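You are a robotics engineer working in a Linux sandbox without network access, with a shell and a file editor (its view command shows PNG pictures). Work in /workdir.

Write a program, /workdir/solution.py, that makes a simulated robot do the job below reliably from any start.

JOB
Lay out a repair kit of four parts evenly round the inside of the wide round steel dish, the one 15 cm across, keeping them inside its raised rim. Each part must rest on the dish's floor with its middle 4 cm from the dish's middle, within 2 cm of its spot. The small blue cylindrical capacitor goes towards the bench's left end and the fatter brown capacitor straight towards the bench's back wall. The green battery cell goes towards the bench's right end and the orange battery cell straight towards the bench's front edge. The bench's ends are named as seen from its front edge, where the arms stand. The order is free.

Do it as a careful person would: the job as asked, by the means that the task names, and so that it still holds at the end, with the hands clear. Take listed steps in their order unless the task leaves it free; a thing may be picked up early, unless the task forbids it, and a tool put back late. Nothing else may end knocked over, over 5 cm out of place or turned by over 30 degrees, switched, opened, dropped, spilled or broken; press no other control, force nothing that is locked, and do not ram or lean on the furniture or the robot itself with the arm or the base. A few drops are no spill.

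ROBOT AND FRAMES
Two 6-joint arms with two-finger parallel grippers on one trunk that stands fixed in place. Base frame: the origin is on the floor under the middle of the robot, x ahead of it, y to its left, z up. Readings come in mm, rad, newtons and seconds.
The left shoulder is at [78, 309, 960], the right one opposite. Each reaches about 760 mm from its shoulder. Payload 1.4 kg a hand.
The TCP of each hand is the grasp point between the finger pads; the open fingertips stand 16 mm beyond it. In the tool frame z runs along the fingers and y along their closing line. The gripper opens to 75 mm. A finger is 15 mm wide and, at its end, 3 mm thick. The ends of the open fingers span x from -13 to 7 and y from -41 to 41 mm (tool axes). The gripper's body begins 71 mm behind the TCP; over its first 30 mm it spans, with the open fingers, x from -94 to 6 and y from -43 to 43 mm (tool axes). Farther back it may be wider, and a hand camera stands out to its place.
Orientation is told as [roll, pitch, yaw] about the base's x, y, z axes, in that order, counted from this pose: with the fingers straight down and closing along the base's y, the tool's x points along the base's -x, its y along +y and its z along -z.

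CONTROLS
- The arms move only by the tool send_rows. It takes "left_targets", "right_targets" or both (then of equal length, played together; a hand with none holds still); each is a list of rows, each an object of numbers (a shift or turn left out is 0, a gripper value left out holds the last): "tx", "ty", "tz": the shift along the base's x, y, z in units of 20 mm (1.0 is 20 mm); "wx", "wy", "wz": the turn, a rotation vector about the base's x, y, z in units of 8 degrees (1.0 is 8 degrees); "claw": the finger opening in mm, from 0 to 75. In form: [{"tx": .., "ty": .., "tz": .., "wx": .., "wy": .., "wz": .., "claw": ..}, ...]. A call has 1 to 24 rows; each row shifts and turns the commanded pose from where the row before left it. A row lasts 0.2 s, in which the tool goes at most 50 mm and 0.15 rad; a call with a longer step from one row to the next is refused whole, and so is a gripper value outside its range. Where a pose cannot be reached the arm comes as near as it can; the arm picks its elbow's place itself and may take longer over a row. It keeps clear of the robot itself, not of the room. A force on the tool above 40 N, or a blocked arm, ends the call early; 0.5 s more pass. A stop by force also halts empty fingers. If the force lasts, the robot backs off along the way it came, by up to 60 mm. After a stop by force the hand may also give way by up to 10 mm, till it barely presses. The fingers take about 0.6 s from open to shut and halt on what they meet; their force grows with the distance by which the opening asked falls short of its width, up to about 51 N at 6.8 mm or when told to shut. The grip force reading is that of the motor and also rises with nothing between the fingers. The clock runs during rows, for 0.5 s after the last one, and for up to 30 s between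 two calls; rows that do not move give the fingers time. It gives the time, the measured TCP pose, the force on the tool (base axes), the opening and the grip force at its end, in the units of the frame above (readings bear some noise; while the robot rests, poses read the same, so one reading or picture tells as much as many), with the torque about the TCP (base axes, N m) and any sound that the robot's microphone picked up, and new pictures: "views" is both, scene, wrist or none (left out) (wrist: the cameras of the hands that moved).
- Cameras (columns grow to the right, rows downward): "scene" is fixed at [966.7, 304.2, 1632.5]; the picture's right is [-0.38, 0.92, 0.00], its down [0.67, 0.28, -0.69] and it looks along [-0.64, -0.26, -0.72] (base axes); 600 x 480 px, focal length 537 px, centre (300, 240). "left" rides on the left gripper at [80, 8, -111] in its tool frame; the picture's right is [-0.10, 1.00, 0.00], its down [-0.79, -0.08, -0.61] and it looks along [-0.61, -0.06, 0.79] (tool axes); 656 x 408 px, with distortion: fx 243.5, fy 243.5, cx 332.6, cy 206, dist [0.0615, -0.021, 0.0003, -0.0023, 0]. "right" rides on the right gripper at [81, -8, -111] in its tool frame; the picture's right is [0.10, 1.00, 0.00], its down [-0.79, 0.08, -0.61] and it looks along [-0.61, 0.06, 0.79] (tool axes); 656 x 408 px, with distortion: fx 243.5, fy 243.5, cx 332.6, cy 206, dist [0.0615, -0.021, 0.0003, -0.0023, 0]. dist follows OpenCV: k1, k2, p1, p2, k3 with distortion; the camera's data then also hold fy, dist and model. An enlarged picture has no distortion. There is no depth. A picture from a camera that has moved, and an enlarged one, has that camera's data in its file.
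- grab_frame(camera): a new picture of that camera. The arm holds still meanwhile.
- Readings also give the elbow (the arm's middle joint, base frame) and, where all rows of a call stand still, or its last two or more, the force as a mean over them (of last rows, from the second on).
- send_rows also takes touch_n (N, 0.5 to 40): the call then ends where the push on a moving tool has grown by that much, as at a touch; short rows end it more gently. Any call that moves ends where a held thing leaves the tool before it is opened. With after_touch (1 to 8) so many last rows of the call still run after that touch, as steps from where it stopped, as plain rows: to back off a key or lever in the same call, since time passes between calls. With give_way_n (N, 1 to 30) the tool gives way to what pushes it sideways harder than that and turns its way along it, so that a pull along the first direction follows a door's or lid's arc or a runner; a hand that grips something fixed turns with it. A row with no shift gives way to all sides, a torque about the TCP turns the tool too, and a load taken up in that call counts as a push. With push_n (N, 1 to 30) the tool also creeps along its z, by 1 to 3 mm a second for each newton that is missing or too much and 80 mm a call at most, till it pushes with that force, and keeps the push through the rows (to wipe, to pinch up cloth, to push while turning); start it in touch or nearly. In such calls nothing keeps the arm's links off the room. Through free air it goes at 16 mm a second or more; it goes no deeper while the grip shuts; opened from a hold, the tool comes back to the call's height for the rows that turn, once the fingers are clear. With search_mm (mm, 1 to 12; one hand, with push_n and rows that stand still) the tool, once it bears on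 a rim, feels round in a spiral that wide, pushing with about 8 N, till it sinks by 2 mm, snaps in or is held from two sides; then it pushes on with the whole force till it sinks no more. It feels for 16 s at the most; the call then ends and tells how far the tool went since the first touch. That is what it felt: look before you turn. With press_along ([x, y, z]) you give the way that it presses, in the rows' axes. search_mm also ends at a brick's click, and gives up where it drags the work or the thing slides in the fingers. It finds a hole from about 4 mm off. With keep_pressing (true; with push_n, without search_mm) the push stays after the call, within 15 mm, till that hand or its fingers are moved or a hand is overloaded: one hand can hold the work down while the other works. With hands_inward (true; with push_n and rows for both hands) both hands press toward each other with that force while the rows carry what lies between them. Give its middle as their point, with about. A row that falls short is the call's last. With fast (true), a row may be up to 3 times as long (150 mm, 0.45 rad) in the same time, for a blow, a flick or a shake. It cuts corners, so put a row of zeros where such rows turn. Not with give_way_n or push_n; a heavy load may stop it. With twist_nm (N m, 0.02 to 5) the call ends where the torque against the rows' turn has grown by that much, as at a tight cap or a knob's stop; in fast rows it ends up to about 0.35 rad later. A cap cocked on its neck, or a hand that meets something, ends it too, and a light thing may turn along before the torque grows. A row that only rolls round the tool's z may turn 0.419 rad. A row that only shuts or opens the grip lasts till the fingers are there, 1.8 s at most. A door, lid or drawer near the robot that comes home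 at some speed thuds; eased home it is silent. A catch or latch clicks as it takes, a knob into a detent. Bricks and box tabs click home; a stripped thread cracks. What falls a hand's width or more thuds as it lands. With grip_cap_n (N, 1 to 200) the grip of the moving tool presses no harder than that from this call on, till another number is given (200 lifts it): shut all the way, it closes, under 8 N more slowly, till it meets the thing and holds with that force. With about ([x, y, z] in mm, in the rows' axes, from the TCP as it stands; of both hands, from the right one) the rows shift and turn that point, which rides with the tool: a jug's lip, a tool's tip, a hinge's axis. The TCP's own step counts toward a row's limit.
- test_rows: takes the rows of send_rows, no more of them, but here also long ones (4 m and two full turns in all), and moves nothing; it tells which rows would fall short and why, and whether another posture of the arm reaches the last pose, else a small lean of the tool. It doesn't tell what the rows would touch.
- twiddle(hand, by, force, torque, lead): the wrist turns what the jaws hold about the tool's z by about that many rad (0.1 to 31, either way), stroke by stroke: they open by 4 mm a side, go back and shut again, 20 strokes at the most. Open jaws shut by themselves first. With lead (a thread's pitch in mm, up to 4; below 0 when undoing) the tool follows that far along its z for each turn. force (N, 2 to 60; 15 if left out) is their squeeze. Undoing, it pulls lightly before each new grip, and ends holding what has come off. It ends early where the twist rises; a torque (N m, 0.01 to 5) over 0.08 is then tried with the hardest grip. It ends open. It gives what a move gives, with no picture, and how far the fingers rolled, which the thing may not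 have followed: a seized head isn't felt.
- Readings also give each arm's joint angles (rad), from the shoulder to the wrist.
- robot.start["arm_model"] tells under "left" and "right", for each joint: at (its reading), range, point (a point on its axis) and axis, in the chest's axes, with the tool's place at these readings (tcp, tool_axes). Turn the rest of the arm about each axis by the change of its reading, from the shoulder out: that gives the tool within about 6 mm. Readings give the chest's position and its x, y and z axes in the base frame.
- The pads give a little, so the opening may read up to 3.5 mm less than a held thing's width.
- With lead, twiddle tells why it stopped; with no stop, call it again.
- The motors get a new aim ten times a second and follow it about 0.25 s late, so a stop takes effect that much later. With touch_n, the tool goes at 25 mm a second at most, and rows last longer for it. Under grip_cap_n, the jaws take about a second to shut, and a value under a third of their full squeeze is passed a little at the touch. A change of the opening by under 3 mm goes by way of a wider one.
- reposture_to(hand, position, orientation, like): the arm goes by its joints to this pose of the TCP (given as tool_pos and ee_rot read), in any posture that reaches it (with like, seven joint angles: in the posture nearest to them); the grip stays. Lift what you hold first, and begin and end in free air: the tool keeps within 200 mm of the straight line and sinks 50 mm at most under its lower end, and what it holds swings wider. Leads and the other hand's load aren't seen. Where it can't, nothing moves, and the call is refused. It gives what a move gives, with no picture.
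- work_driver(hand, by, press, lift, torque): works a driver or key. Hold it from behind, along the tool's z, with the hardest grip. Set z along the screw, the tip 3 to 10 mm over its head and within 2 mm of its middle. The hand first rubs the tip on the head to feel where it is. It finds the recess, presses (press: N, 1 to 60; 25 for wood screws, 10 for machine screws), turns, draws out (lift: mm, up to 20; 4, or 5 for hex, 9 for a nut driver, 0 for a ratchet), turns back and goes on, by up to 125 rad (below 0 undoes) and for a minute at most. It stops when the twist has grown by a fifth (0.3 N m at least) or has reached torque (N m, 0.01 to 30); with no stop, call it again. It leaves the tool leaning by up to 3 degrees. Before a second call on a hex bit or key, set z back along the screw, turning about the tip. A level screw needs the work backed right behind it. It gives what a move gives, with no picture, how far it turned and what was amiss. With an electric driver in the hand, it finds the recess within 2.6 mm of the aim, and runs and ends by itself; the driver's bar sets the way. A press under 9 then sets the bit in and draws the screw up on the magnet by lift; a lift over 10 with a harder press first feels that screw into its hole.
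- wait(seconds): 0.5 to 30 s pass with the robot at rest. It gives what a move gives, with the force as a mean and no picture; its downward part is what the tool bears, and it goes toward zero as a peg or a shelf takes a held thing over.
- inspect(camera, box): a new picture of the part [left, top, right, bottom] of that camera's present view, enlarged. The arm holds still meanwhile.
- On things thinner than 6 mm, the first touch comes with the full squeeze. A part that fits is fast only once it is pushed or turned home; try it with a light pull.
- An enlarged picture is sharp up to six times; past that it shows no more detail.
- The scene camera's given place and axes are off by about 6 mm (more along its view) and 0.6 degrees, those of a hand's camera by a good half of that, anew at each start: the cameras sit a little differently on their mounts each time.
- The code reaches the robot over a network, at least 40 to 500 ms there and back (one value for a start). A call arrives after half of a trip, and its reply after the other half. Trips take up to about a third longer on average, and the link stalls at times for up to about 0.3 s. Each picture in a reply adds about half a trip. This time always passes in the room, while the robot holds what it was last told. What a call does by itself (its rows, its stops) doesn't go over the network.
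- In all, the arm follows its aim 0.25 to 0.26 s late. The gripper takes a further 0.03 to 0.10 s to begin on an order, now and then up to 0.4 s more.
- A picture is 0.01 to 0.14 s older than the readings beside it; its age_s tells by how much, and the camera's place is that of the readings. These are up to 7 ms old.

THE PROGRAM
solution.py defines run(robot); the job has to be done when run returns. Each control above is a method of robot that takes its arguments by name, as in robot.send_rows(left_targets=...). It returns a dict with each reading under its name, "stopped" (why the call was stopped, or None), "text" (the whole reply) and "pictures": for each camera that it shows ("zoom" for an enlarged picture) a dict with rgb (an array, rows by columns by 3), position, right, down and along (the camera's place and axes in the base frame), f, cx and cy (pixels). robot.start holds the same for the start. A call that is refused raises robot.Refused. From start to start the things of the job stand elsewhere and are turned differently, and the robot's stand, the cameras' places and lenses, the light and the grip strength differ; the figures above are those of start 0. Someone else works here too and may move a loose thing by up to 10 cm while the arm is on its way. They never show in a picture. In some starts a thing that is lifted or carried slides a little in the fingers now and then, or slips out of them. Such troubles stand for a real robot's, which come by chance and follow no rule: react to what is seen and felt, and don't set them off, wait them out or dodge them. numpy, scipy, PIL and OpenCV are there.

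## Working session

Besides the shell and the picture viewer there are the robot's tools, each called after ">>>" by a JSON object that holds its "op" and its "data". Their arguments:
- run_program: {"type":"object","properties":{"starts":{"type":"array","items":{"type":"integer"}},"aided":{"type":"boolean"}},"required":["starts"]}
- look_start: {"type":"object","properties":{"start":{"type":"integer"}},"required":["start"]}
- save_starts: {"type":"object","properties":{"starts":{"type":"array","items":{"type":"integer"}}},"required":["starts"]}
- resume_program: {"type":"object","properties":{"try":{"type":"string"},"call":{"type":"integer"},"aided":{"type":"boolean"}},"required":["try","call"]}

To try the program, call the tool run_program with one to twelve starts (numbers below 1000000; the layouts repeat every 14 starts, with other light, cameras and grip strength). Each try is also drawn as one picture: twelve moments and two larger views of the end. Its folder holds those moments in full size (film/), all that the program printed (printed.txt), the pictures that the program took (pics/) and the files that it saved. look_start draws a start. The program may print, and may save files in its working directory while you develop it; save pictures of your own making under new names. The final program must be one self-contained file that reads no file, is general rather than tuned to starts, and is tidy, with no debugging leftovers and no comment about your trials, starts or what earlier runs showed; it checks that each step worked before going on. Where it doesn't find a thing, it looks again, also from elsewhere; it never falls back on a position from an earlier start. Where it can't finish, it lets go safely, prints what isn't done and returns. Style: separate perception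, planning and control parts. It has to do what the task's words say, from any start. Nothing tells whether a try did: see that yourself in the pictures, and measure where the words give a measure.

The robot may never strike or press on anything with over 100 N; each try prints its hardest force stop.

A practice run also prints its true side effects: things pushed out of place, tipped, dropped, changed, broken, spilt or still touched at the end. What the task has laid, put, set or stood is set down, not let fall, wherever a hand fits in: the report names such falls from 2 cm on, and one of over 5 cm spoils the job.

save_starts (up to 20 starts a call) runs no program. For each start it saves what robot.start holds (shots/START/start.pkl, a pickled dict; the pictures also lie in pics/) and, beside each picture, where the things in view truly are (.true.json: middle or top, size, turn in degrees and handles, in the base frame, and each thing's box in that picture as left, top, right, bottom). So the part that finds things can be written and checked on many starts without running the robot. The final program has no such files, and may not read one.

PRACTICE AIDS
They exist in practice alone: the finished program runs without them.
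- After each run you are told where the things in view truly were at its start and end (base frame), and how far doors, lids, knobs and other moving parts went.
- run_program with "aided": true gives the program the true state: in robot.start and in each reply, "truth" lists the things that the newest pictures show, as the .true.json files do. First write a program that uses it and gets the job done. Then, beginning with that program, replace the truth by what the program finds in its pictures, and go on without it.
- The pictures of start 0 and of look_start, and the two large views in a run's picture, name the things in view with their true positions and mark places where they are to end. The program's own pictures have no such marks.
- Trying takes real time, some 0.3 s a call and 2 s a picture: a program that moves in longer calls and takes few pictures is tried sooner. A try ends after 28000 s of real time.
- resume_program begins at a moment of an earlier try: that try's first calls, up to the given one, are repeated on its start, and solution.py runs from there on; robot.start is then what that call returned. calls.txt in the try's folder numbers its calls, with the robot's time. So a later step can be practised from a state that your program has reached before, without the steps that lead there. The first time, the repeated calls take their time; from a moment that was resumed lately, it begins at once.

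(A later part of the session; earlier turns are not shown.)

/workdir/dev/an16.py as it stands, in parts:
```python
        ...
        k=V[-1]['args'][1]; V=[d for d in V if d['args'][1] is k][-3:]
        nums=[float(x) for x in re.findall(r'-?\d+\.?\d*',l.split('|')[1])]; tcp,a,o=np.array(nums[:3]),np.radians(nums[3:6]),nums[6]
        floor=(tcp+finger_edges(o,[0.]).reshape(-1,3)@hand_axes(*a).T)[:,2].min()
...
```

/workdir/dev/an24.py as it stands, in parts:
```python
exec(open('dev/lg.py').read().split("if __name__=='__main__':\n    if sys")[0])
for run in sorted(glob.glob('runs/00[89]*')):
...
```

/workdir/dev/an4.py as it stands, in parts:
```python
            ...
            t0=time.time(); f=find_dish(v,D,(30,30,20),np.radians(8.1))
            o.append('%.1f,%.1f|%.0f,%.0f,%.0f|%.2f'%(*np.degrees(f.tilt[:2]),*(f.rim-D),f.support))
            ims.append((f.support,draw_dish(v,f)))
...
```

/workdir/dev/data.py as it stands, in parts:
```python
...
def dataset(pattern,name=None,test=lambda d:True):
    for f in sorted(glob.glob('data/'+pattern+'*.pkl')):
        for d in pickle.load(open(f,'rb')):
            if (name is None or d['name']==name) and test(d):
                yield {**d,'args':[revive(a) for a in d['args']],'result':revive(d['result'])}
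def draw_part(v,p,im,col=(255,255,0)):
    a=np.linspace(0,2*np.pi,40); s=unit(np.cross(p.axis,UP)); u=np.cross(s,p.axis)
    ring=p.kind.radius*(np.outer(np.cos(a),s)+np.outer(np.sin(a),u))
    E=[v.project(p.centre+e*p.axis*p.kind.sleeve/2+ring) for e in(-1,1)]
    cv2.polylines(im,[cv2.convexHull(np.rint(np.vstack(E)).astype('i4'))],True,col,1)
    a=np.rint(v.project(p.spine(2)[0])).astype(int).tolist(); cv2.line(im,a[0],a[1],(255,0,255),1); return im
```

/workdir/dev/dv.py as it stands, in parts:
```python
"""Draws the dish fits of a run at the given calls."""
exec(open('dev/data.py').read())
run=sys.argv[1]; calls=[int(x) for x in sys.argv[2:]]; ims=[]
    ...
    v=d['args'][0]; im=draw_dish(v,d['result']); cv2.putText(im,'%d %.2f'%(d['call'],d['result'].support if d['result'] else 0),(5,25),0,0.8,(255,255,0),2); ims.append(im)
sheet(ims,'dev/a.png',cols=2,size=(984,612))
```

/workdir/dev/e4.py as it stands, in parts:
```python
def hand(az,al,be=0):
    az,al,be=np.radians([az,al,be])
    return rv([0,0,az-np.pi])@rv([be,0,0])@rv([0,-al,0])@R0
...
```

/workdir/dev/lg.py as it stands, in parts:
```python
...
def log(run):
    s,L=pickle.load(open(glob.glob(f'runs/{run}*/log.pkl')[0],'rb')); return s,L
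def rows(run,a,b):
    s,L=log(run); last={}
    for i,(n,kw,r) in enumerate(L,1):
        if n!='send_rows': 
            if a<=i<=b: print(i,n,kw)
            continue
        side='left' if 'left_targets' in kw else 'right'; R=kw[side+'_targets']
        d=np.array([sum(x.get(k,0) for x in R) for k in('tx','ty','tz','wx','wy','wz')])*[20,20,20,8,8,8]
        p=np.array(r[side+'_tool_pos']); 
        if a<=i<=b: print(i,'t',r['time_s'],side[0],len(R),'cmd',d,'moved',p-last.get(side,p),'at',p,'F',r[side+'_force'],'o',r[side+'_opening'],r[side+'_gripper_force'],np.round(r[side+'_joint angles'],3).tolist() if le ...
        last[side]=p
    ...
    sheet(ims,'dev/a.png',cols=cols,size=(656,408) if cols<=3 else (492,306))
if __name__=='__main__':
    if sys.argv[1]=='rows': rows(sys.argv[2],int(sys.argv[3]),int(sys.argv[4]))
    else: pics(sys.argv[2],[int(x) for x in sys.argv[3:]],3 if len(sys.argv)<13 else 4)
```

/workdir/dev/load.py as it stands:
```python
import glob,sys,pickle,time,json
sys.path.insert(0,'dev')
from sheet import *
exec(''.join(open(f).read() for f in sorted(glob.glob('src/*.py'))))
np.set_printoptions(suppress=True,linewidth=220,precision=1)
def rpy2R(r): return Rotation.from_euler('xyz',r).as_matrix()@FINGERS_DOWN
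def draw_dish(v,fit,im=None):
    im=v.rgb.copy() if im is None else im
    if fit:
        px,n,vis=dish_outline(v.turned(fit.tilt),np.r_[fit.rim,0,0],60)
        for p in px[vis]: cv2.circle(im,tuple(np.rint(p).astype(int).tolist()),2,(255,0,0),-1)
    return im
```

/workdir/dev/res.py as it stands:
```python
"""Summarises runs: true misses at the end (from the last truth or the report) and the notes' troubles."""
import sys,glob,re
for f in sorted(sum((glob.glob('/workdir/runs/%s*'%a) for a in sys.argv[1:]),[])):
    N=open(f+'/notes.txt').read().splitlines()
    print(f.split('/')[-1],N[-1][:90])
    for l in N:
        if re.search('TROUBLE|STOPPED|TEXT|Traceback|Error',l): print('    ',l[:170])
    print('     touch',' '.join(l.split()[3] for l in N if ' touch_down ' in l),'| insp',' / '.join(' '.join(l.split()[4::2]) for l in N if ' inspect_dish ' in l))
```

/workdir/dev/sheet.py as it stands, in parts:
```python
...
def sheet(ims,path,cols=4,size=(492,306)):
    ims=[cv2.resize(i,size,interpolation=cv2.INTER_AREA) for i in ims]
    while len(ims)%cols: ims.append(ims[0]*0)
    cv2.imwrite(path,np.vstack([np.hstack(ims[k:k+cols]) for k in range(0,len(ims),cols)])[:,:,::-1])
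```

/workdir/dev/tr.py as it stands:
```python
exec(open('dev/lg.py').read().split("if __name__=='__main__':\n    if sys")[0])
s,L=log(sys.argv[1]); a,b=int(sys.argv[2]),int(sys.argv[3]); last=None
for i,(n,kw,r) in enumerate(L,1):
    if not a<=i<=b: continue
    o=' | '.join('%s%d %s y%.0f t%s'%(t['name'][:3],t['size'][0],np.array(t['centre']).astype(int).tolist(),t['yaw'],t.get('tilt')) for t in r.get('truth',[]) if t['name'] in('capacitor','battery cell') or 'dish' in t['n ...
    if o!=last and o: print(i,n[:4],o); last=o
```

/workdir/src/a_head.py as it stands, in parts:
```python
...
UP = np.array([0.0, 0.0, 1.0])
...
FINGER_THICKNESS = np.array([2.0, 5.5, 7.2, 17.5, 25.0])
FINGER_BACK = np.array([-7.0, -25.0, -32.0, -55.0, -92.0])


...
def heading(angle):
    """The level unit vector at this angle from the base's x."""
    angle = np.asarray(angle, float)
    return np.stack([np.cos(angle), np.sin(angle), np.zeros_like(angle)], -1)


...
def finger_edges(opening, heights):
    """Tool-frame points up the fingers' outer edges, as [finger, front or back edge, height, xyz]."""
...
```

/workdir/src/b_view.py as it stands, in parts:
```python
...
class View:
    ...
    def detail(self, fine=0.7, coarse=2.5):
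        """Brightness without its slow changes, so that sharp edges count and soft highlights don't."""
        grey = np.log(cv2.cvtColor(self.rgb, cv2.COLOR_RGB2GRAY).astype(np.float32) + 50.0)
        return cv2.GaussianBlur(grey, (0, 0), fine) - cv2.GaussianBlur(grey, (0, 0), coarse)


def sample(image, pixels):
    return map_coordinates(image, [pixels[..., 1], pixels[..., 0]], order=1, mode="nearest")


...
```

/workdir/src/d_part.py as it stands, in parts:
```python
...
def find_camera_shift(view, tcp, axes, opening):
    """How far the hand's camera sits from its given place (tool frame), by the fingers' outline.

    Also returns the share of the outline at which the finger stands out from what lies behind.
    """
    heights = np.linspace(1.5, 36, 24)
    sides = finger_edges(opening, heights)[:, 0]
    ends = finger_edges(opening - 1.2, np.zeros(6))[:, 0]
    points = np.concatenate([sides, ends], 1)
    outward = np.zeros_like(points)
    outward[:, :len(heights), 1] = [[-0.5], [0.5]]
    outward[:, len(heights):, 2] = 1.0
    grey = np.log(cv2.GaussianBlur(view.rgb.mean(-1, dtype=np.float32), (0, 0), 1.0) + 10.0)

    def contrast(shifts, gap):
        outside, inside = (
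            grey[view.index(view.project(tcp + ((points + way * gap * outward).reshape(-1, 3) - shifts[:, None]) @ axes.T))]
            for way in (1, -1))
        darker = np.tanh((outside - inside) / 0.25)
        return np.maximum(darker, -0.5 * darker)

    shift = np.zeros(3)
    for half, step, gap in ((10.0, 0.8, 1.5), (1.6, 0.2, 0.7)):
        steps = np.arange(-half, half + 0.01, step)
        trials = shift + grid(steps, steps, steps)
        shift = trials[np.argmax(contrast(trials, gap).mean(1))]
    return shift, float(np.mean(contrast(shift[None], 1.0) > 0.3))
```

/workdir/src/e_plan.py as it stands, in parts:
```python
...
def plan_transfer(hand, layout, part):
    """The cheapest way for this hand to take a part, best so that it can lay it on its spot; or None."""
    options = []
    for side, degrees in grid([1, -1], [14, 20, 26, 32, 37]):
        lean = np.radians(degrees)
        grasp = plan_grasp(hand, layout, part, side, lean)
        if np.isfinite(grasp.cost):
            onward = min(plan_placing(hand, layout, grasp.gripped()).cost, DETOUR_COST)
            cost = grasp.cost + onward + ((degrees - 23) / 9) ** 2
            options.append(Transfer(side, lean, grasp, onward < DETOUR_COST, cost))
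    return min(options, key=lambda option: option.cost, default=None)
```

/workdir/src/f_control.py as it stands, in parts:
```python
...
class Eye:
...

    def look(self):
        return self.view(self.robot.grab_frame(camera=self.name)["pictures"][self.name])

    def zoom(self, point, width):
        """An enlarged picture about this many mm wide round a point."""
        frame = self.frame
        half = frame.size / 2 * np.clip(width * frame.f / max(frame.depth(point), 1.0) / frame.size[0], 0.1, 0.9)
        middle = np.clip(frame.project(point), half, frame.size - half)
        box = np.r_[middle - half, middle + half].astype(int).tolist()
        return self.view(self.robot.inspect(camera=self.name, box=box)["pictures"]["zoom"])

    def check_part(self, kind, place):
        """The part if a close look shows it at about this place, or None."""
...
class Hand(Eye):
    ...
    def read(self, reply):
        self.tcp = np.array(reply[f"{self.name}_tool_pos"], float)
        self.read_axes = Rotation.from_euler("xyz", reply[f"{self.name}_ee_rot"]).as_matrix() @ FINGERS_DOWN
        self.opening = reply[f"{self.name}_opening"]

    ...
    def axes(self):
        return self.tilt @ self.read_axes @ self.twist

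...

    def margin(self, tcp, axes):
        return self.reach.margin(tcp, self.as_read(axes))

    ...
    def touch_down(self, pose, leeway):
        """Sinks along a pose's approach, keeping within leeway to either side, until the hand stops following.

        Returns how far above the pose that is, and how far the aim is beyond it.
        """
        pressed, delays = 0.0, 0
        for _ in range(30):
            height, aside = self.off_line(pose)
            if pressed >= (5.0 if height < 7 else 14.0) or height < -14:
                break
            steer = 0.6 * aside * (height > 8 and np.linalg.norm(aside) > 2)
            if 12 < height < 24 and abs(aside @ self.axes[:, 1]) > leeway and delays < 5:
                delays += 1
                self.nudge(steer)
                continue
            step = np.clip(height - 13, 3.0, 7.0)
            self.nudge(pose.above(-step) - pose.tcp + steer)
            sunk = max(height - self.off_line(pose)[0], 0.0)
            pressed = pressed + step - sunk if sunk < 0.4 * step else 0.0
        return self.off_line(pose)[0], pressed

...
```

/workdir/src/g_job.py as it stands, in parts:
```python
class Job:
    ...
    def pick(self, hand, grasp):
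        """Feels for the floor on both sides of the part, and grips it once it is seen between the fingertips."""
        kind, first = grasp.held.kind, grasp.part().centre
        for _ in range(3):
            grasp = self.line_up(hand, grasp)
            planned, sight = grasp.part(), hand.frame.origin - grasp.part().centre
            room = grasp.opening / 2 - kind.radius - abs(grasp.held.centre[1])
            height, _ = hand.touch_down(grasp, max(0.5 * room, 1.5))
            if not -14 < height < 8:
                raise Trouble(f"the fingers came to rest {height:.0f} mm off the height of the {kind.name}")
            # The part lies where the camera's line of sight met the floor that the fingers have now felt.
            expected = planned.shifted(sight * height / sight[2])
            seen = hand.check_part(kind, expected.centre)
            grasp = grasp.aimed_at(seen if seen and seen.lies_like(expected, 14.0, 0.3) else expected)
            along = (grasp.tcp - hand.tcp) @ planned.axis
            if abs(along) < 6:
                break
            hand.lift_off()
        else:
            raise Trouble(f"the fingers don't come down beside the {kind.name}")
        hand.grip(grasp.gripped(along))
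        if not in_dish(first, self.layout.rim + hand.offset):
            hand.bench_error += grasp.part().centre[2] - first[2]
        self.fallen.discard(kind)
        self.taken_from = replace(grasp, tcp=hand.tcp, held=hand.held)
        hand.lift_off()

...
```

```bash
cd /workdir && python - <<'E'
def sub(p,a,b):
    s=open(p).read(); assert s.count(a)==1,(p,a,s.count(a)); open(p,'w').write(s.replace(a,b))
sub('src/b_view.py','''def sample(image, pixels):''','''def stands_still(earlier, later):
    """Whether two pictures of one camera show things in the same places."""
    return np.mean(np.abs(earlier.detail(1.2, 4.0) - later.detail(1.2, 4.0)) > 0.08) < 0.02


def sample(image, pixels):''')
sub('src/f_control.py','''    def zoom(self, point, width):
        camera = self.mount''','''    def look(self):
        """A picture taken once the hand hangs still: a joint can sink through its play unseen by the readings."""
        view = super().look()
        for _ in range(4):
            self.read(self.robot.wait(seconds=1.0))
            earlier, view = view, super().look()
            if stands_still(earlier, view):
                break
        return view

    def zoom(self, point, width):
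        camera = self.mount''')
sub('src/f_control.py','''            if pressed >= (5.0 if height < 7 else 14.0) or height < -14:''','''            if pressed >= (7.5 if height < 8 else 14.0) or height < -14:''')
sub('src/f_control.py','''if sunk < 0.4 * step else 0.0''','''if sunk < 0.35 * step else 0.0''')
sub('src/f_control.py','''    def margin(self, tcp, axes):
        return self.reach''','''    def lowest(self):
        """The height of the lower fingertip."""
        return np.min(self.tcp[2] + finger_edges(self.opening, [0.0]) @ self.axes[2])

    def margin(self, tcp, axes):
        return self.reach''')
sub('src/g_job.py','''            height, _ = hand.touch_down(grasp, max(0.5 * room, 1.5))
''','''            hand.touch_down(grasp, max(0.5 * room, 1.5))
            height = hand.lowest() + kind.radius - planned.centre[2]
''')
sub('src/g_job.py','if abs(along) < 6:','if abs(along) < 6.5:')
sub('src/d_part.py','''    points = np.concatenate([sides, ends], 1)
''','''    points = np.concatenate([sides, ends], 1) - TIP_UNSEEN * UP
''')
sub('src/a_head.py','''FINGER_BACK =''','''TIP_UNSEEN = 2.0    # so much of a finger's reach doesn't show in a picture
FINGER_BACK =''')
s=open('src/a_head.py').read()
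a="TIP_UNSEEN = 2.0    # so much of a finger's reach doesn't show in a picture\n"
s=s.replace(a,''); s=s.replace("-55.0, -92.0])\n","-55.0, -92.0])\n"+a); open('src/a_head.py','w').write(s)
sub('src/e_plan.py','((degrees - 23) / 9) ** 2','((degrees - 26) / 9) ** 2')
E
dev/build.sh
```

```text
1465 solution.py
```

>>> {"op": "run_program", "data": {"starts": [8,9,11,12,13,3], "aided": true}}

```text
start 8: the program ran to its end; ended at 371 s after 280 calls; force stops 0; side effects: none; picture: runs/010_start8/film.png
truly, at the start (base frame, mm): capacitor middle [431.0, 293.0, 856.0], turned -90.0 degrees; steel parts dish middle [494.0, 18.0, 871.0], turned -90.0 degrees; capacitor middle [492.0, 316.0, 858.0], turned -90.0 degrees; battery cell middle [499.0, -278.0, 857.0], turned -90.0 degrees; battery cell middle [602.0, -263.0, 857.0], turned -90.0 degrees
truly, at the end (base frame, mm): capacitor middle [494.0, 56.0, 870.0], turned 177.0 degrees; steel parts dish middle [494.0, 18.0, 871.0], turned -90.0 degrees; capacitor middle [538.0, 7.0, 872.0], turned -73.0 degrees; battery cell middle [502.0, -17.0, 871.0], turned 172.0 degrees; battery cell middle [456.0, 22.0, 871.0], turned -90.0 degrees; red test probe middle [634.0, -366.0, 856.0], turned -90.0 degrees
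truly, parts that move: colour trimmer turns from 0 (shut) to 240 (open) degrees: 40 at the start, 40 to 40 on the way, 40 at the end; test key slides from 0 (shut) to 2 (open) mm: -0 at the start, -0 to -0 on the way, -0 at the end; tester socket lever turns from 0 (shut) to 85 (open) degrees: 0 at the start, 0 to 0 on the way, 0 at the end
All four parts lie on their spots.
calls 280 time 370.3 cpu 78

start 9: the program ran to its end; ended at 598 s after 453 calls; force stops 0; side effects: none; picture: runs/010_start9/film.png
truly, at the start (base frame, mm): capacitor middle [555.0, 286.0, 856.0], turned -90.0 degrees; steel parts dish middle [555.0, 69.0, 871.0], turned -90.0 degrees; capacitor middle [615.0, 393.0, 858.0], turned -90.0 degrees; battery cell middle [554.0, -290.0, 857.0], turned -90.0 degrees; battery cell middle [581.0, -276.0, 857.0], turned -90.0 degrees; blue wiping cloth middle [524.0, 778.0, 851.0]
truly, at the end (base frame, mm): capacitor middle [628.0, 145.0, 870.0], turned 150.0 degrees; steel parts dish middle [632.0, 106.0, 871.0], turned -91.0 degrees; capacitor middle [673.0, 108.0, 872.0], turned 112.0 degrees; battery cell middle [630.0, 58.0, 871.0], turned -174.0 degrees; battery cell middle [597.0, 110.0, 871.0], turned 143.0 degrees
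truly, parts that move: test key slides from 0 (shut) to 2 (open) mm: -0 at the start, -0 to -0 on the way, -0 at the end; tester socket lever turns from 0 (shut) to 85 (open) degrees: 0 at the start, 0 to 0 on the way, 0 at the end; colour trimmer turns from 0 (shut) to 240 (open) degrees: 40 at the start, 40 to 40 on the way, 40 at the end; eraser timer dial turns from 0 (shut) to 270 (open) degrees: 0 at the start, 0 to 0 on the way, 0 at the end
All four parts lie on their spots.
calls 453 time 597.1 cpu 109

start 11: the program ran to its end; ended at 356 s after 265 calls; force stops 0; side effects: none; picture: runs/010_start11/film.png
truly, at the start (base frame, mm): capacitor middle [441.0, 247.0, 856.0], turned -90.0 degrees; steel parts dish middle [486.0, -29.0, 871.0], turned -90.0 degrees; capacitor middle [548.0, 196.0, 858.0], turned -90.0 degrees; battery cell middle [526.0, -332.0, 857.0], turned -90.0 degrees; battery cell middle [632.0, -323.0, 857.0], turned -90.0 degrees; blue wiping cloth middle [524.0, 728.0, 851.0]
truly, at the end (base frame, mm): capacitor middle [490.0, 7.0, 870.0], turned 166.0 degrees; steel parts dish middle [486.0, -29.0, 871.0], turned -90.0 degrees; capacitor middle [532.0, -41.0, 872.0], turned -78.0 degrees; battery cell middle [490.0, -67.0, 871.0], turned -8.0 degrees; battery cell middle [445.0, -27.0, 871.0], turned 92.0 degrees
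truly, parts that move: test key slides from 0 (shut) to 2 (open) mm: -0 at the start, -0 to -0 on the way, -0 at the end; colour trimmer turns from 0 (shut) to 240 (open) degrees: 40 at the start, 40 to 40 on the way, 40 at the end; tester socket lever turns from 0 (shut) to 85 (open) degrees: 0 at the start, 0 to 0 on the way, 0 at the end
All four parts lie on their spots.
calls 265 time 355.2 cpu 74

start 12: the program ran to its end; ended at 514 s after 369 calls; force stops 0; side effects: none; picture: runs/010_start12/film.png
truly, at the start (base frame, mm): capacitor middle [466.0, 269.0, 856.0], turned -90.0 degrees; steel parts dish middle [508.0, 83.0, 871.0], turned -90.0 degrees; capacitor middle [591.0, 317.0, 858.0], turned -90.0 degrees; battery cell middle [455.0, -265.0, 857.0], turned -90.0 degrees; battery cell middle [583.0, -256.0, 857.0], turned -90.0 degrees; windowed chip middle [653.0, 528.0, 859.0], turned -92.0 degrees
truly, at the end (base frame, mm): capacitor middle [512.0, 122.0, 870.0], turned 178.0 degrees; steel parts dish middle [509.0, 82.0, 871.0], turned -90.0 degrees; capacitor middle [552.0, 82.0, 872.0], turned 90.0 degrees; battery cell middle [521.0, 49.0, 871.0], turned -10.0 degrees; battery cell middle [469.0, 76.0, 871.0], turned -113.0 degrees; red test probe middle [634.0, -316.0, 856.0], turned -90.0 degrees
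truly, parts that move: colour trimmer turns from 0 (shut) to 240 (open) degrees: 40 at the start, 40 to 40 on the way, 40 at the end; test key slides from 0 (shut) to 2 (open) mm: -0 at the start, -0 to -0 on the way, -0 at the end; tester socket lever turns from 0 (shut) to 85 (open) degrees: 0 at the start, 0 to 0 on the way, 0 at the end
Trying anew: the green cell isn't twice in the same place.
All four parts lie on their spots.
calls 369 time 513.1 cpu 99

start 13: the program ran to its end; ended at 391 s after 285 calls; force stops 0; side effects: none; picture: runs/010_start13/film.png
truly, at the start (base frame, mm): capacitor middle [398.0, 266.0, 856.0], turned -90.0 degrees; steel parts dish middle [525.0, 28.0, 871.0], turned -90.0 degrees; capacitor middle [553.0, 223.0, 858.0], turned -90.0 degrees; battery cell middle [458.0, -280.0, 857.0], turned -90.0 degrees; battery cell middle [594.0, -271.0, 857.0], turned -90.0 degrees
truly, at the end (base frame, mm): capacitor middle [523.0, 67.0, 870.0], turned 169.0 degrees; steel parts dish middle [525.0, 28.0, 871.0], turned -90.0 degrees; capacitor middle [571.0, 23.0, 872.0], turned -69.0 degrees; battery cell middle [528.0, -8.0, 871.0], turned -169.0 degrees; battery cell middle [491.0, 33.0, 871.0], turned -90.0 degrees; red test probe middle [634.0, -366.0, 856.0], turned -90.0 degrees
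truly, parts that move: colour trimmer turns from 0 (shut) to 240 (open) degrees: 40 at the start, 40 to 40 on the way, 40 at the end; test key slides from 0 (shut) to 2 (open) mm: -0 at the start, -0 to -0 on the way, -0 at the end; tester socket lever turns from 0 (shut) to 85 (open) degrees: 0 at the start, 0 to 0 on the way, 0 at the end
All four parts lie on their spots.
calls 285 time 389.4 cpu 76

start 3: the program ran to its end; ended at 413 s after 290 calls; force stops 0; side effects: none; picture: runs/010_start3/film.png
truly, at the start (base frame, mm): capacitor middle [407.0, 216.0, 856.0], turned -90.0 degrees; steel parts dish middle [423.0, 85.0, 871.0], turned -90.0 degrees; capacitor middle [439.0, 278.0, 858.0], turned -90.0 degrees; battery cell middle [478.0, -306.0, 857.0], turned -90.0 degrees; battery cell middle [531.0, -289.0, 857.0], turned -90.0 degrees; blue wiping cloth middle [424.0, 778.0, 851.0]; windowed chip middle [603.0, 478.0, 859.0], turned -92.0 degrees; spare memory chip middle [602.0, 535.0, 858.0], turned -95.0 degrees; chip tray middle [622.0, 500.0, 854.0], turned -90.0 degrees; tester socket lever middle [635.0, 389.0, 901.0], turned to 0.0 degrees (shut 0.0, open 85.0); windowed chip middle [641.0, 478.0, 859.0], turned -87.0 degrees; spare memory chip middle [642.0, 535.0, 858.0], turned -86.0 degrees; test key middle [642.0, 330.0, 878.0], slid to -0.0 (shut 0.0, open 2.0)
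truly, at the end (base frame, mm): capacitor middle [426.0, 124.0, 870.0], turned 9.0 degrees; steel parts dish middle [423.0, 85.0, 871.0], turned -90.0 degrees; capacitor middle [465.0, 82.0, 872.0], turned 88.0 degrees; battery cell middle [424.0, 46.0, 871.0], turned 178.0 degrees; battery cell middle [383.0, 93.0, 871.0], turned -91.0 degrees; red test probe middle [584.0, -366.0, 856.0], turned -90.0 degrees; red banana plug middle [616.0, -345.0, 855.0], turned 63.0 degrees
truly, parts that move: tester socket lever turns from 0 (shut) to 85 (open) degrees: 0 at the start, 0 to 0 on the way, 0 at the end; test key slides from 0 (shut) to 2 (open) mm: -0 at the start, -0 to -0 on the way, -0 at the end; colour trimmer turns from 0 (shut) to 240 (open) degrees: 40 at the start, 40 to 40 on the way, 40 at the end
All four parts lie on their spots.
calls 290 time 411.9 cpu 78
```

```bash
cd /workdir && python dev/res.py 010; cat runs/010_start12/printed.txt | cut -c1-200; tail -3 runs/010_start12/calls.txt | cut -c1-200; ls runs/010_start12/film runs/010_start12/pics | head -30
```

```text
010_start11 265 t355 survey  blu 8 bro 11 gre 5 ora 2
     touch -3.00 3.16 -3.22 0.46 -3.26 0.53 4.37 -0.37 | insp 5 231 269 350 / 6 9 269 351 / 8 11 4 350 / 8 11 5 3 / 8 11 5 2
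010_start12 369 t513 survey  blu 7 bro 9 gre 10 ora 5
     165 t250 recover  TROUBLE the green cell isn't twice in the same place
     touch -1.24 2.11 2.16 -1.00 -12.21 3.68 2.11 -2.87 0.87 -0.52 3.32 | insp 7 243 312 356 / 7 8 313 356 / 9 8 312 5 / 8 6 8 5 / 7 9 10 5
010_start13 285 t389 survey  blu 2 bro 6 gre 4 ora 9
     touch -4.26 1.50 1.88 -0.97 -5.51 0.25 -0.88 1.89 -0.46 | insp 2 199 275 318 / 2 6 275 318 / 3 6 4 318 / 3 6 5 10 / 2 6 4 9
010_start3 290 t412 survey  blu 2 bro 6 gre 3 ora 7
     touch -1.01 -0.70 -0.47 -0.86 -6.52 0.66 -0.72 -0.10 0.65 | insp 96 6 353 400 / 2 6 353 400 / 1 4 3 399 / 1 6 2 8 / 2 6 3 7
010_start8 280 t370 survey  blu 2 bro 9 gre 11 ora 3
     touch -3.15 2.42 -5.11 0.48 1.60 0.41 2.51 -1.61 0.38 | insp 2 305 256 317 / 2 8 256 318 / 5 11 9 318 / 4 9 10 6 / 2 9 11 3
010_start9 453 t597 survey  blu 2 bro 3 gre 9 ora 8
     touch -5.67 0.96 -0.93 6.34 2.83 -1.78 -5.90 1.39 3.62 2.35 -3.31 1.23 3.85 0.94 -2.44 | insp 2 314 345 361 / 1 295 364 381 / 4 2 364 381 / 3 2 8 380 / 1 5 8 8 / 2 3 9 8
Trying anew: the green cell isn't twice in the same place.
All four parts lie on their spots.
calls 369 time 513.1 cpu 99
367 513.1 s send_rows
368 513.2 s grab_frame
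369 514.2 s inspect
runs/010_start12/film:
00_0s.png
01_25s.png
02_67s.png
03_89s.png
04_113s.png
05_143s.png
06_187s.png
07_234s.png
08_286s.png
09_353s.png
10_474s.png
11_514s.png

runs/010_start12/pics:
000_left.json
000_left.png
000_right.json
000_right.png
000_scene.json
000_scene.png
004_scene.json
004_scene.png
005_zoom.json
005_zoom.png
007_zoom.json
007_zoom.png
008_zoom.json
008_zoom.png
009_zoom.json
```

```bash
cd /workdir && grep -v " rise \|lift_off" runs/010_start12/notes.txt | cut -c1-140 | sed -n '58,190p'
```

```text
128 t180 recognise_part <bro [560.1  72.2 876.4] ax[0.0, 1.0, 0.0] m1.30 1> 
128 t180 inspect_dish  blu 7 bro 8 gre 313 ora 356
129 t187 travel  | left [ 224.   437.4 1020.9] [-140.   -0.   10.] o59.6
130 t187 find_dish <dish [498.4  83.3 886.4] tilt[-0. -0. -0.] s0.96> 
131 t187 find_dish <dish [498.6  79.  881.6] tilt[-0. -0. -0.] s0.88> 
132 t187 recognise_part <gre [ 444.9 -264.4  846.7] ax[-0.0, -1.0, -0.0] m1.83 1> 
133 t187 recognise_part <ora [ 573.4 -253.   846.7] ax[0.02, -1.0, -0.0] m1.88 1> 
133 t187 survey  blu 7 bro 8 gre 312 ora 355
134 t198 travel  | right [437.4  24.  959.4] [-140.    0.   17.] o60.0
135 t198 find_camera_shift [1. 0. 2.] 1.00 
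138 t201 find_dish <dish [509.3  95.9 910. ] tilt[-6.   1.4 -0. ] s0.78> 
139 t208 travel  | right [ 455.1 -271.7  964.9] [-90.   0.  32.] o31.0
143 t210 recognise_part  
144 t210 recognise_part <gre [ 455.6 -295.6  875.1] ax[0.06, 1.0, 0.0] m1.54 1> 
146 t221 travel  | right [ 457.7 -270.5  952.9] [87. -0. 32.] o31.0
150 t223 recognise_part  
151 t223 recognise_part <gre [ 466.1 -251.   875.1] ax[-0.02, -1.0, -0.0] m1.69 1> 
153 t234 travel  | right [ 465.6 -274.9  952.4] [-91.   0.  32.] o31.0
157 t236 recognise_part  
158 t236 recognise_part <gre [ 456.3 -295.2  875.1] ax[0.05, 1.0, 0.0] m1.32 1> 
160 t248 travel  | right [ 457.  -270.2  952.8] [87. -0. 32.] o31.0
164 t250 recognise_part  
165 t250 recognise_part <gre [ 465.6 -251.5  875.1] ax[-0.03, -1.0, -0.0] m1.70 1> 
165 t250 recover  TROUBLE the green cell isn't twice in the same place
166 t257 travel  | right [ 224.  -437.1 1013.7] [140.   0.  10.] o31.0
167 t257 find_dish <dish [498.4  83.3 886.5] tilt[-0. -0. -0.] s0.96> 
168 t257 find_dish <dish [498.6  79.  881.5] tilt[-0. -0. -0.] s0.88> 
169 t257 recognise_part <gre [ 444.8 -263.9  846.6] ax[0.01, -1.0, -0.0] m1.83 1> 
170 t257 recognise_part <ora [ 573.7 -253.8  846.6] ax[-0.01, -1.0, -0.0] m1.88 1> 
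170 t257 survey  blu 7 bro 8 gre 312 ora 356
172 t269 travel  | right [ 569.3 -265.   957.5] [-91.  13.  31.] o31.0
176 t270 recognise_part  
177 t270 recognise_part <ora [ 584.9 -276.9  875.1] ax[0.02, 1.0, 0.0] m1.64 1> 
178 t274 travel  | right [ 568.9 -293.3  956.2] [-91.  12.  31.] o31.0
182 t276 recognise_part <ora [ 585.6 -287.2  875.1] ax[0.03, 1.0, 0.0] m1.57 1> 
182 t276 approach <side -1 lean 32 True <pose [ 583.  -289.6  887. ] [-92.  12.  32.] o31 c1.5>> 
183 t280 lower  | right [ 578.7 -291.8  912.7] [-92.  12.  32.] o31.0
184 t280 recognise_part <ora [ 583.4 -292.2  875.1] ax[0.03, 1.0, 0.0] m1.10 1> 
198 t295 touch_down -12.21 8.20 | right [ 583.8 -293.6  874.8] [-92.  12.  32.] o30.9
199 t295 recognise_part <ora [ 584.6 -273.3  861.3] ax[0.05, 1.0, 0.0] m1.36 1> 
203 t301 lower  | right [ 578.3 -277.6  895. ] [-92.  12.  32.] o31.1
204 t301 recognise_part <ora [ 585.4 -256.7  861.3] ax[0.02, 1.0, 0.0] m1.68 1> 
205 t303 lower  | right [ 577.5 -258.2  894.7] [-91.  12.  32.] o31.1
206 t303 recognise_part <ora [ 585.3 -252.4  861.3] ax[0.04, 1.0, 0.0] m1.64 1> 
216 t314 touch_down 3.68 7.90 | right [ 582.9 -255.4  876.9] [-91.  14.  32.] o31.1
217 t314 recognise_part <ora [ 583.2 -256.7  863.1] ax[0.03, 1.0, 0.0] m1.67 1> 
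218 t318 grip  | right [ 585.4 -254.9  876. ] [-91.  14.  32.] o13.5
223 t328 travel  | right [471.2  92.3 956.1] [-120.   -0.   32.] o13.4
226 t330 find_dish <dish [502.4  96.9 912.4] tilt[-0.   0.9 -0. ] s0.88> 
227 t333 lower  | right [464.5  94.3 913.2] [-120.   -0.   30.] o13.4
233 t339 touch_down 2.11 8.30 | right [467.   97.6 905.7] [-120.    0.   32.] o13.4
236 t342 release  | right [465.7  95.9 910. ] [-120.    0.   31.] o24.5
239 t347 travel  | right [441.6  42.2 990.8] [-138.    0.   19.] o59.8
244 t350 find_dish <dish [513.3  93.6 909. ] tilt[-0.7 -0.6 -0. ] s0.79> 
248 t353 recognise_part <blu [528.6 132.9 887.3] ax[-1.0, 0.1, 0.0] m1.70 1> 
249 t353 recognise_part <bro [560.8  83.3 888.8] ax[0.02, 1.0, 0.0] m1.21 1> 
250 t353 recognise_part <bro [560.6  83.3 888.8] ax[0.04, 1.0, 0.0] m1.25 1> 
251 t353 recognise_part  
252 t353 recognise_part <ora [476.4  92.2 888.1] ax[-0.43, -0.9, -0.0] m1.73 0> 
252 t353 inspect_dish  blu 9 bro 8 gre 312 ora 5
253 t363 travel  | right [ 223.  -436.1 1020.5] [140.   0.  10.] o59.8
254 t363 find_dish <dish [498.5  82.9 886. ] tilt[-0. -0. -0.] s0.93> 
255 t363 find_dish <dish [498.7  79.  881.5] tilt[-0. -0. -0.] s0.87> 
256 t363 recognise_part <gre [ 444.8 -264.4  846.6] ax[0.01, -1.0, -0.0] m1.84 1> 
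256 t363 survey  blu 9 bro 8 gre 312 ora 5
258 t374 travel  | right [ 458.4 -278.   939. ] [-89.   0.  31.] o31.8
262 t376 recognise_part  
263 t376 recognise_part <gre [ 453.6 -283.2  862.1] ax[0.07, 1.0, 0.0] m1.58 1> 
265 t388 travel  | right [ 453.3 -259.   939.4] [86. -1. 32.] o31.8
269 t390 recognise_part <gre [ 464.2 -265.2  862.1] ax[-0.03, -1.0, -0.0] m1.72 1> 
269 t390 approach <side 1 lean 32 True <pose [ 464.5 -254.7  872.2] [88.  0. 32.] o31 c0.0>> 
270 t393 lower  | right [ 466.1 -254.2  900.5] [88. -0. 32.] o31.8
271 t393 recognise_part <gre [ 461.3 -255.6  862.1] ax[-0.05, -1.0, -0.0] m1.77 1> 
272 t395 lower  | right [ 462.3 -245.4  895.3] [87.  0. 32.] o31.8
273 t395 recognise_part <gre [ 459.9 -259.   862.1] ax[-0.04, -1.0, -0.0] m1.78 1> 
283 t406 touch_down -2.87 7.80 | right [ 461.9 -246.7  869.4] [87. -0. 32.] o31.4
284 t406 recognise_part <gre [ 459.6 -248.4  859.1] ax[-0.05, -1.0, -0.0] m1.58 1> 
287 t411 lower  | right [ 460.3 -250.   881.9] [88.  1. 32.] o31.6
288 t411 recognise_part <gre [ 458.9 -269.4  859.1] ax[-0.04, -1.0, -0.0] m1.61 1> 
289 t413 lower  | right [ 460.  -260.1  881.4] [88.  0. 32.] o31.6
290 t413 recognise_part <gre [ 459.7 -269.6  859.1] ax[-0.04, -1.0, -0.0] m1.64 1> 
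298 t422 touch_down 0.87 7.80 | right [ 462.3 -260.   870.2] [88. -1. 32.] o31.7
299 t422 recognise_part <gre [ 460.1 -259.9  859.7] ax[-0.05, -1.0, -0.0] m1.62 1> 
302 t427 lower  | right [ 461.6 -252.   891.6] [87. -0. 32.] o31.6
303 t427 recognise_part <gre [ 460.  -261.5  859.7] ax[-0.04, -1.0, -0.0] m1.71 1> 
312 t437 touch_down -0.52 7.90 | right [ 462.5 -250.6  869.4] [88. -1. 32.] o31.4
313 t437 recognise_part <gre [ 460.1 -245.9  858.9] ax[-0.05, -1.0, -0.0] m1.55 1> 
314 t440 grip  | right [ 466.5 -250.4  869.2] [88. -2. 32.] o13.6
318 t449 travel  | right [503.5  49.5 947.1] [169.  -8.  32.] o13.6
321 t451 find_dish <dish [507.8  99.6 908.4] tilt[-1.   2.4 -0. ] s0.77> 
322 t455 lower  | right [496.5  59.7 915.5] [161.  -7.  32.] o13.6
333 t466 touch_down 3.32 8.60 | right [503.2  65.9 902. ] [161.  -9.  34.] o13.6
336 t470 release  | right [503.9  66.9 903. ] [161.  -9.  34.] o24.6
340 t477 travel  | right [ 456.3   46.9 1005.5] [-139.    0.   21.] o59.4
345 t481 find_dish <dish [511.3  96.9 912.2] tilt[ 2.  -1.5 -0. ] s0.87> 
349 t484 recognise_part <blu [525.8 136.6 890.4] ax[-1.0, 0.07, 0.0] m1.71 1> 
350 t484 recognise_part <bro [555.2  86.4 891.9] ax[0.06, 1.0, 0.0] m1.60 1> 
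351 t484 recognise_part <gre [517.3  63.9 892.4] ax[0.98, -0.21, -0.0] m1.85 1> 
352 t484 recognise_part <ora [473.8  96.  891.3] ax[-0.44, -0.9, -0.0] m1.73 0> 
352 t484 inspect_dish  blu 8 bro 6 gre 8 ora 5
353 t494 travel  | right [ 223.5 -436.3 1013.4] [140.   0.  10.] o59.4
354 t494 find_dish <dish [498.5  82.7 885.9] tilt[-0. -0. -0.] s0.94> 
355 t494 find_dish <dish [498.7  78.8 881.6] tilt[-0. -0. -0.] s0.89> 
355 t494 survey  blu 8 bro 6 gre 8 ora 5
356 t500 travel  | left [486.1  96.5 991.5] [154.   0.  21.] o59.6
359 t502 find_dish <dish [511.8  79.2 895.9] tilt[-0.2 -0.4 -0. ] s0.85> 
363 t505 recognise_part <blu [525.1 118.5 874.2] ax[-1.0, 0.01, 0.0] m1.82 1> 
364 t505 recognise_part <bro [559.9  69.5 875.7] ax[0.0, -1.0, -0.0] m1.38 0> 
365 t505 recognise_part <gre [522.5  46.5 876.2] ax[0.99, -0.16, -0.0] m1.75 1> 
366 t505 recognise_part <ora [475.4  75.9 875. ] ax[0.39, 0.92, 0.0] m1.71 0> 
366 t505 inspect_dish  blu 7 bro 9 gre 10 ora 5
367 t513 travel  | left [ 225.2  437.5 1014.2] [-140.    0.   10.] o59.6
368 t513 find_dish <dish [498.5  82.8 886. ] tilt[-0. -0. -0.] s0.94> 
369 t513 find_dish <dish [498.7  78.8 881.6] tilt[-0. -0. -0.] s0.89> 
369 t513 survey  blu 7 bro 9 gre 10 ora 5
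```

```bash
cd /workdir && cat > dev/an25.py <<'E'
"""While laying: the true motion of the held part against the read motion of the TCP, along the camera's side."""
exec(open('dev/lg.py').read().split("if __name__=='__main__':\n    if sys")[0])
import re
for run in sorted(glob.glob('runs/'+sys.argv[1]+'*')):
    N=open(run+'/notes.txt').read().splitlines(); s,L=pickle.load(open(run+'/log.pkl','rb'))
    for j,l in enumerate(N):
        if ' touch_down ' not in l or ' release ' not in N[j+1]: continue
        end=int(l.split()[0]); beg=int(N[j-1].split()[0]); side=l.split('|')[1].split()[0]; rel=int(N[j+1].split()[0])
        nums=[float(x) for x in re.findall(r'-?\d+\.?\d*',l.split('|')[1])]; fw=heading(np.radians(nums[3])); lat=np.cross(UP,fw)
        seq=[]
        for i in range(beg-1,rel):
            r=L[i][2]
            if side+'_tool_pos' not in r: continue
            t=np.array(r[side+'_tool_pos']); c=min((np.array(x['centre']) for x in r['truth'] if x['name'] in('capacitor','battery cell')),key=lambda c:np.linalg.norm(c-t))
            seq.append((t@fw,t[2],c@fw,c[2],(c-t)@lat))
        q=np.array(seq); q-=[q[0,0],q[-1,1],q[0,2],q[-1,3],q[0,4]]
        print(run[-9:].replace('_start','_'),side[0],'b%4.0f r%3.0f l%.0f'%tuple(nums[3:6]),'h%4.1f'%float(l.split()[3]),'(ztrue,zread,unseen fw):',' '.join('%.0f,%.0f,%.0f'%(a[3],a[1],a[2]-a[0]) for a in q[-10:]),'| read fw %.0f lat %.0f'%(q[-1,0],q[-1,4]))
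E
python dev/an25.py 010
```

```text
0_11 l b 169 r  0 l26 h 3.2 (ztrue,zread,unseen fw): 9,9,-1 3,3,-0 1,1,0 0,0,-0 0,-0,0 0,-0,0 0,-1,0 0,-0,0 0,0,0 0,0,1 | read fw -2 lat -1
0_11 l b 110 r -8 l32 h 0.5 (ztrue,zread,unseen fw): 8,7,0 4,4,-0 2,1,-0 0,-1,-0 0,-1,-0 0,-2,-0 0,-2,-1 0,-1,-1 0,-0,0 0,0,0 | read fw -3 lat 2
0_11 r b 170 r -0 l27 h 0.5 (ztrue,zread,unseen fw): 8,8,0 6,5,0 4,3,-0 1,0,-0 1,0,-0 0,-0,-0 0,-1,-0 0,-0,-0 0,0,1 0,0,1 | read fw 0 lat 2
0_11 r b -90 r  1 l27 h-0.4 (ztrue,zread,unseen fw): 7,7,0 5,5,0 2,2,0 0,0,0 0,-0,-0 0,-0,-0 0,-0,0 0,0,-0 0,-0,-0 0,0,-0 | read fw -0 lat -1
0_12 l b 179 r  0 l27 h 2.1 (ztrue,zread,unseen fw): 7,7,-0 4,5,-0 2,2,0 0,0,-0 0,-0,-0 0,-0,0 0,-1,-0 0,-0,-0 0,-0,-0 0,0,-1 | read fw 1 lat -2
0_12 l b  90 r-12 l27 h-1.0 (ztrue,zread,unseen fw): 10,8,-2 7,5,-2 4,2,-2 1,-2,-2 1,-2,-2 1,-2,-2 1,-2,-3 1,-1,-2 0,-1,-1 0,0,-1 | read fw -1 lat 3
0_12 r b-120 r  0 l32 h 2.1 (ztrue,zread,unseen fw): 11,3,0 9,2,0 5,-2,-0 4,-4,0 3,-4,0 3,-4,0 3,-4,0 3,-4,-1 0,-0,-0 0,0,-1 | read fw -2 lat -2
0_12 r b 161 r -9 l34 h 3.3 (ztrue,zread,unseen fw): 9,5,-0 6,2,-0 5,1,-0 3,-1,-1 3,-1,-2 3,-1,-2 3,-1,-1 3,-0,-1 0,-1,-2 0,0,-1 | read fw -5 lat -6
0_13 l b 170 r -0 l26 h 1.5 (ztrue,zread,unseen fw): 7,7,0 6,6,1 2,3,1 0,0,0 0,-0,0 0,-0,1 0,-0,1 0,-0,1 0,0,2 0,0,2 | read fw -2 lat -1
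0_13 l b 111 r-13 l33 h-1.0 (ztrue,zread,unseen fw): 11,8,-2 7,5,-2 4,2,-1 1,-2,-2 1,-2,-2 1,-2,-2 1,-2,-2 1,-2,-2 0,0,0 0,0,-0 | read fw -4 lat 0
0_13 r b-170 r  4 l33 h-0.9 (ztrue,zread,unseen fw): 10,9,1 7,6,1 4,4,1 2,1,1 1,-0,1 1,-0,1 0,-1,1 1,-0,1 0,0,1 0,0,0 | read fw -4 lat -4
0_13 r b -91 r  9 l27 h-0.5 (ztrue,zread,unseen fw): 7,6,0 7,6,-1 3,3,-0 1,0,-1 1,0,-0 1,0,-1 0,-0,-1 0,0,-1 0,-1,-1 0,0,-1 | read fw -5 lat -3
10_3 l b  90 r -0 l26 h-0.7 (ztrue,zread,unseen fw): 5,6,-0 5,5,0 2,2,-1 0,0,-0 0,-0,0 0,-0,-0 0,-0,-0 0,-0,-0 0,-0,0 0,0,0 | read fw -1 lat 1
10_3 l b-170 r  0 l26 h-0.9 (ztrue,zread,unseen fw): 8,8,-0 6,6,0 3,2,0 0,-0,-0 0,-0,0 0,-0,0 0,-1,0 0,-0,0 0,-0,1 0,0,1 | read fw 0 lat -1
10_3 r b 180 r -0 l28 h-0.7 (ztrue,zread,unseen fw): 8,7,0 5,5,-0 2,1,-0 1,1,0 1,0,-0 0,-0,0 0,-0,-0 0,0,1 0,-0,-1 0,0,-1 | read fw -2 lat -0
10_3 r b -90 r  1 l27 h 0.7 (ztrue,zread,unseen fw): 8,7,-0 5,4,0 4,3,-0 2,1,-0 1,1,-0 1,0,-1 1,-0,0 1,1,-0 0,-0,-4 0,0,-3 | read fw -2 lat 0
10_8 l b 180 r -0 l26 h 2.4 (ztrue,zread,unseen fw): 9,9,1 3,3,1 1,1,1 0,-0,1 0,-1,1 0,-1,0 0,-1,0 0,-0,0 0,-0,1 0,0,1 | read fw 0 lat -1
10_8 l b 110 r -4 l33 h 1.6 (ztrue,zread,unseen fw): 9,10,-0 5,6,-0 2,3,-0 1,1,0 0,1,-1 0,1,-1 0,1,-0 0,1,-0 0,0,-2 0,0,-2 | read fw -2 lat 1
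10_8 r b 170 r -5 l27 h 2.5 (ztrue,zread,unseen fw): 9,8,1 7,5,0 4,3,-0 2,-0,0 1,-0,-0 1,-1,-0 1,-1,0 1,-0,0 0,-0,0 0,0,1 | read fw -5 lat 2
10_8 r b -90 r  1 l32 h 0.4 (ztrue,zread,unseen fw): 7,7,1 6,6,1 4,4,1 1,1,-0 0,-0,-1 0,-0,-0 0,0,-0 0,0,-0 0,0,0 0,0,0 | read fw -3 lat 1
10_9 l b 150 r -8 l38 h-0.9 (ztrue,zread,unseen fw): 6,4,0 3,2,-1 2,0,-0 0,-1,-1 0,-1,-0 0,-1,-0 0,-1,-1 0,-0,-1 0,-0,-2 0,0,-2 | read fw -3 lat 1
10_9 l b 110 r-25 l38 h-1.8 (ztrue,zread,unseen fw): 12,9,-1 10,7,-1 7,3,-1 1,-2,-1 0,-3,-1 0,-3,-1 0,-3,-1 0,-3,0 0,-2,-2 0,0,-1 | read fw -2 lat 2
10_9 r b-180 r -0 l26 h 3.6 (ztrue,zread,unseen fw): 9,7,0 5,3,0 4,2,-0 1,-1,-0 1,-1,-1 1,-2,-0 1,-2,-1 1,-2,-0 0,-0,0 0,0,0 | read fw -1 lat -2
10_9 l b-171 r 18 l40 h-3.3 (ztrue,zread,unseen fw): 6,2,-2 6,2,-1 3,-1,-1 2,-2,-2 2,-2,-1 2,-3,-2 2,-3,-2 2,-2,-2 0,-1,-2 0,0,-1 | read fw -5 lat 2
10_9 r b 180 r  0 l26 h 3.9 (ztrue,zread,unseen fw): 7,7,-0 4,4,1 3,3,0 1,0,-0 1,1,0 1,0,0 1,0,-1 1,0,0 0,0,0 0,0,0 | read fw -0 lat -1
10_9 l b 139 r  7 l40 h-2.4 (ztrue,zread,unseen fw): 6,6,0 5,4,-0 3,2,-0 2,1,-0 1,0,-0 1,-0,0 0,-0,-0 1,0,-0 0,0,-1 0,0,-2 | read fw -6 lat -2
```

```bash
cd /workdir && python dev/replay.py runs/010_start12 >/dev/null; cat > dev/pv.py <<'E'
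"""Draws the part fits of a run at the given calls."""
exec(open('dev/data.py').read())
run=sys.argv[1]; calls=[int(x) for x in sys.argv[2:]]; ims=[]
for d in dataset(run,'recognise_part',lambda d:d['call'] in calls):
    v=d['args'][0]; im=v.rgb.copy()
    if d['result']: draw_part(v,d['result'],im)
    cv2.putText(im,'%d'%d['call'],(5,25),0,0.8,(255,255,0),2); ims.append(im)
sheet(ims,'dev/a.png',cols=3,size=(656,408))
E
python dev/pv.py 010_start12 273 284 288 299 303 313; python dev/tr.py 010_start12 265 318 | cut -c1-250
```

```text
265 send cap43 [512, 122, 870] y178 t0 | ste150 [509, 82, 871] y-90 t0 | cap49 [552, 82, 872] y90 t0 | bat50 [455, -265, 857] y-90 t0 | bat50 [469, 76, 871] y-113 t0
314 send cap43 [512, 122, 870] y178 t0 | ste150 [509, 82, 871] y-90 t0 | cap49 [552, 82, 872] y90 t0 | bat50 [462, -265, 857] y-90 t30 | bat50 [469, 76, 871] y-113 t0
315 send cap43 [512, 122, 870] y178 t0 | ste150 [509, 82, 871] y-90 t0 | cap49 [552, 82, 872] y90 t0 | bat50 [460, -265, 866] y-90 t31 | bat50 [469, 76, 871] y-113 t0
316 send cap43 [512, 122, 870] y178 t0 | ste150 [509, 82, 871] y-90 t0 | cap49 [552, 82, 872] y90 t0 | bat50 [461, -265, 875] y-90 t31 | bat50 [469, 76, 871] y-113 t0
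317 send cap43 [512, 122, 870] y178 t0 | ste150 [509, 82, 871] y-90 t0 | cap49 [552, 82, 872] y90 t0 | bat50 [461, -264, 929] y-90 t32 | bat50 [469, 76, 871] y-113 t0
318 send cap43 [512, 122, 870] y178 t0 | ste150 [509, 82, 871] y-90 t0 | cap49 [552, 82, 872] y90 t0 | bat50 [519, 32, 919] y-9 t19 | bat50 [469, 76, 871] y-113 t0
```

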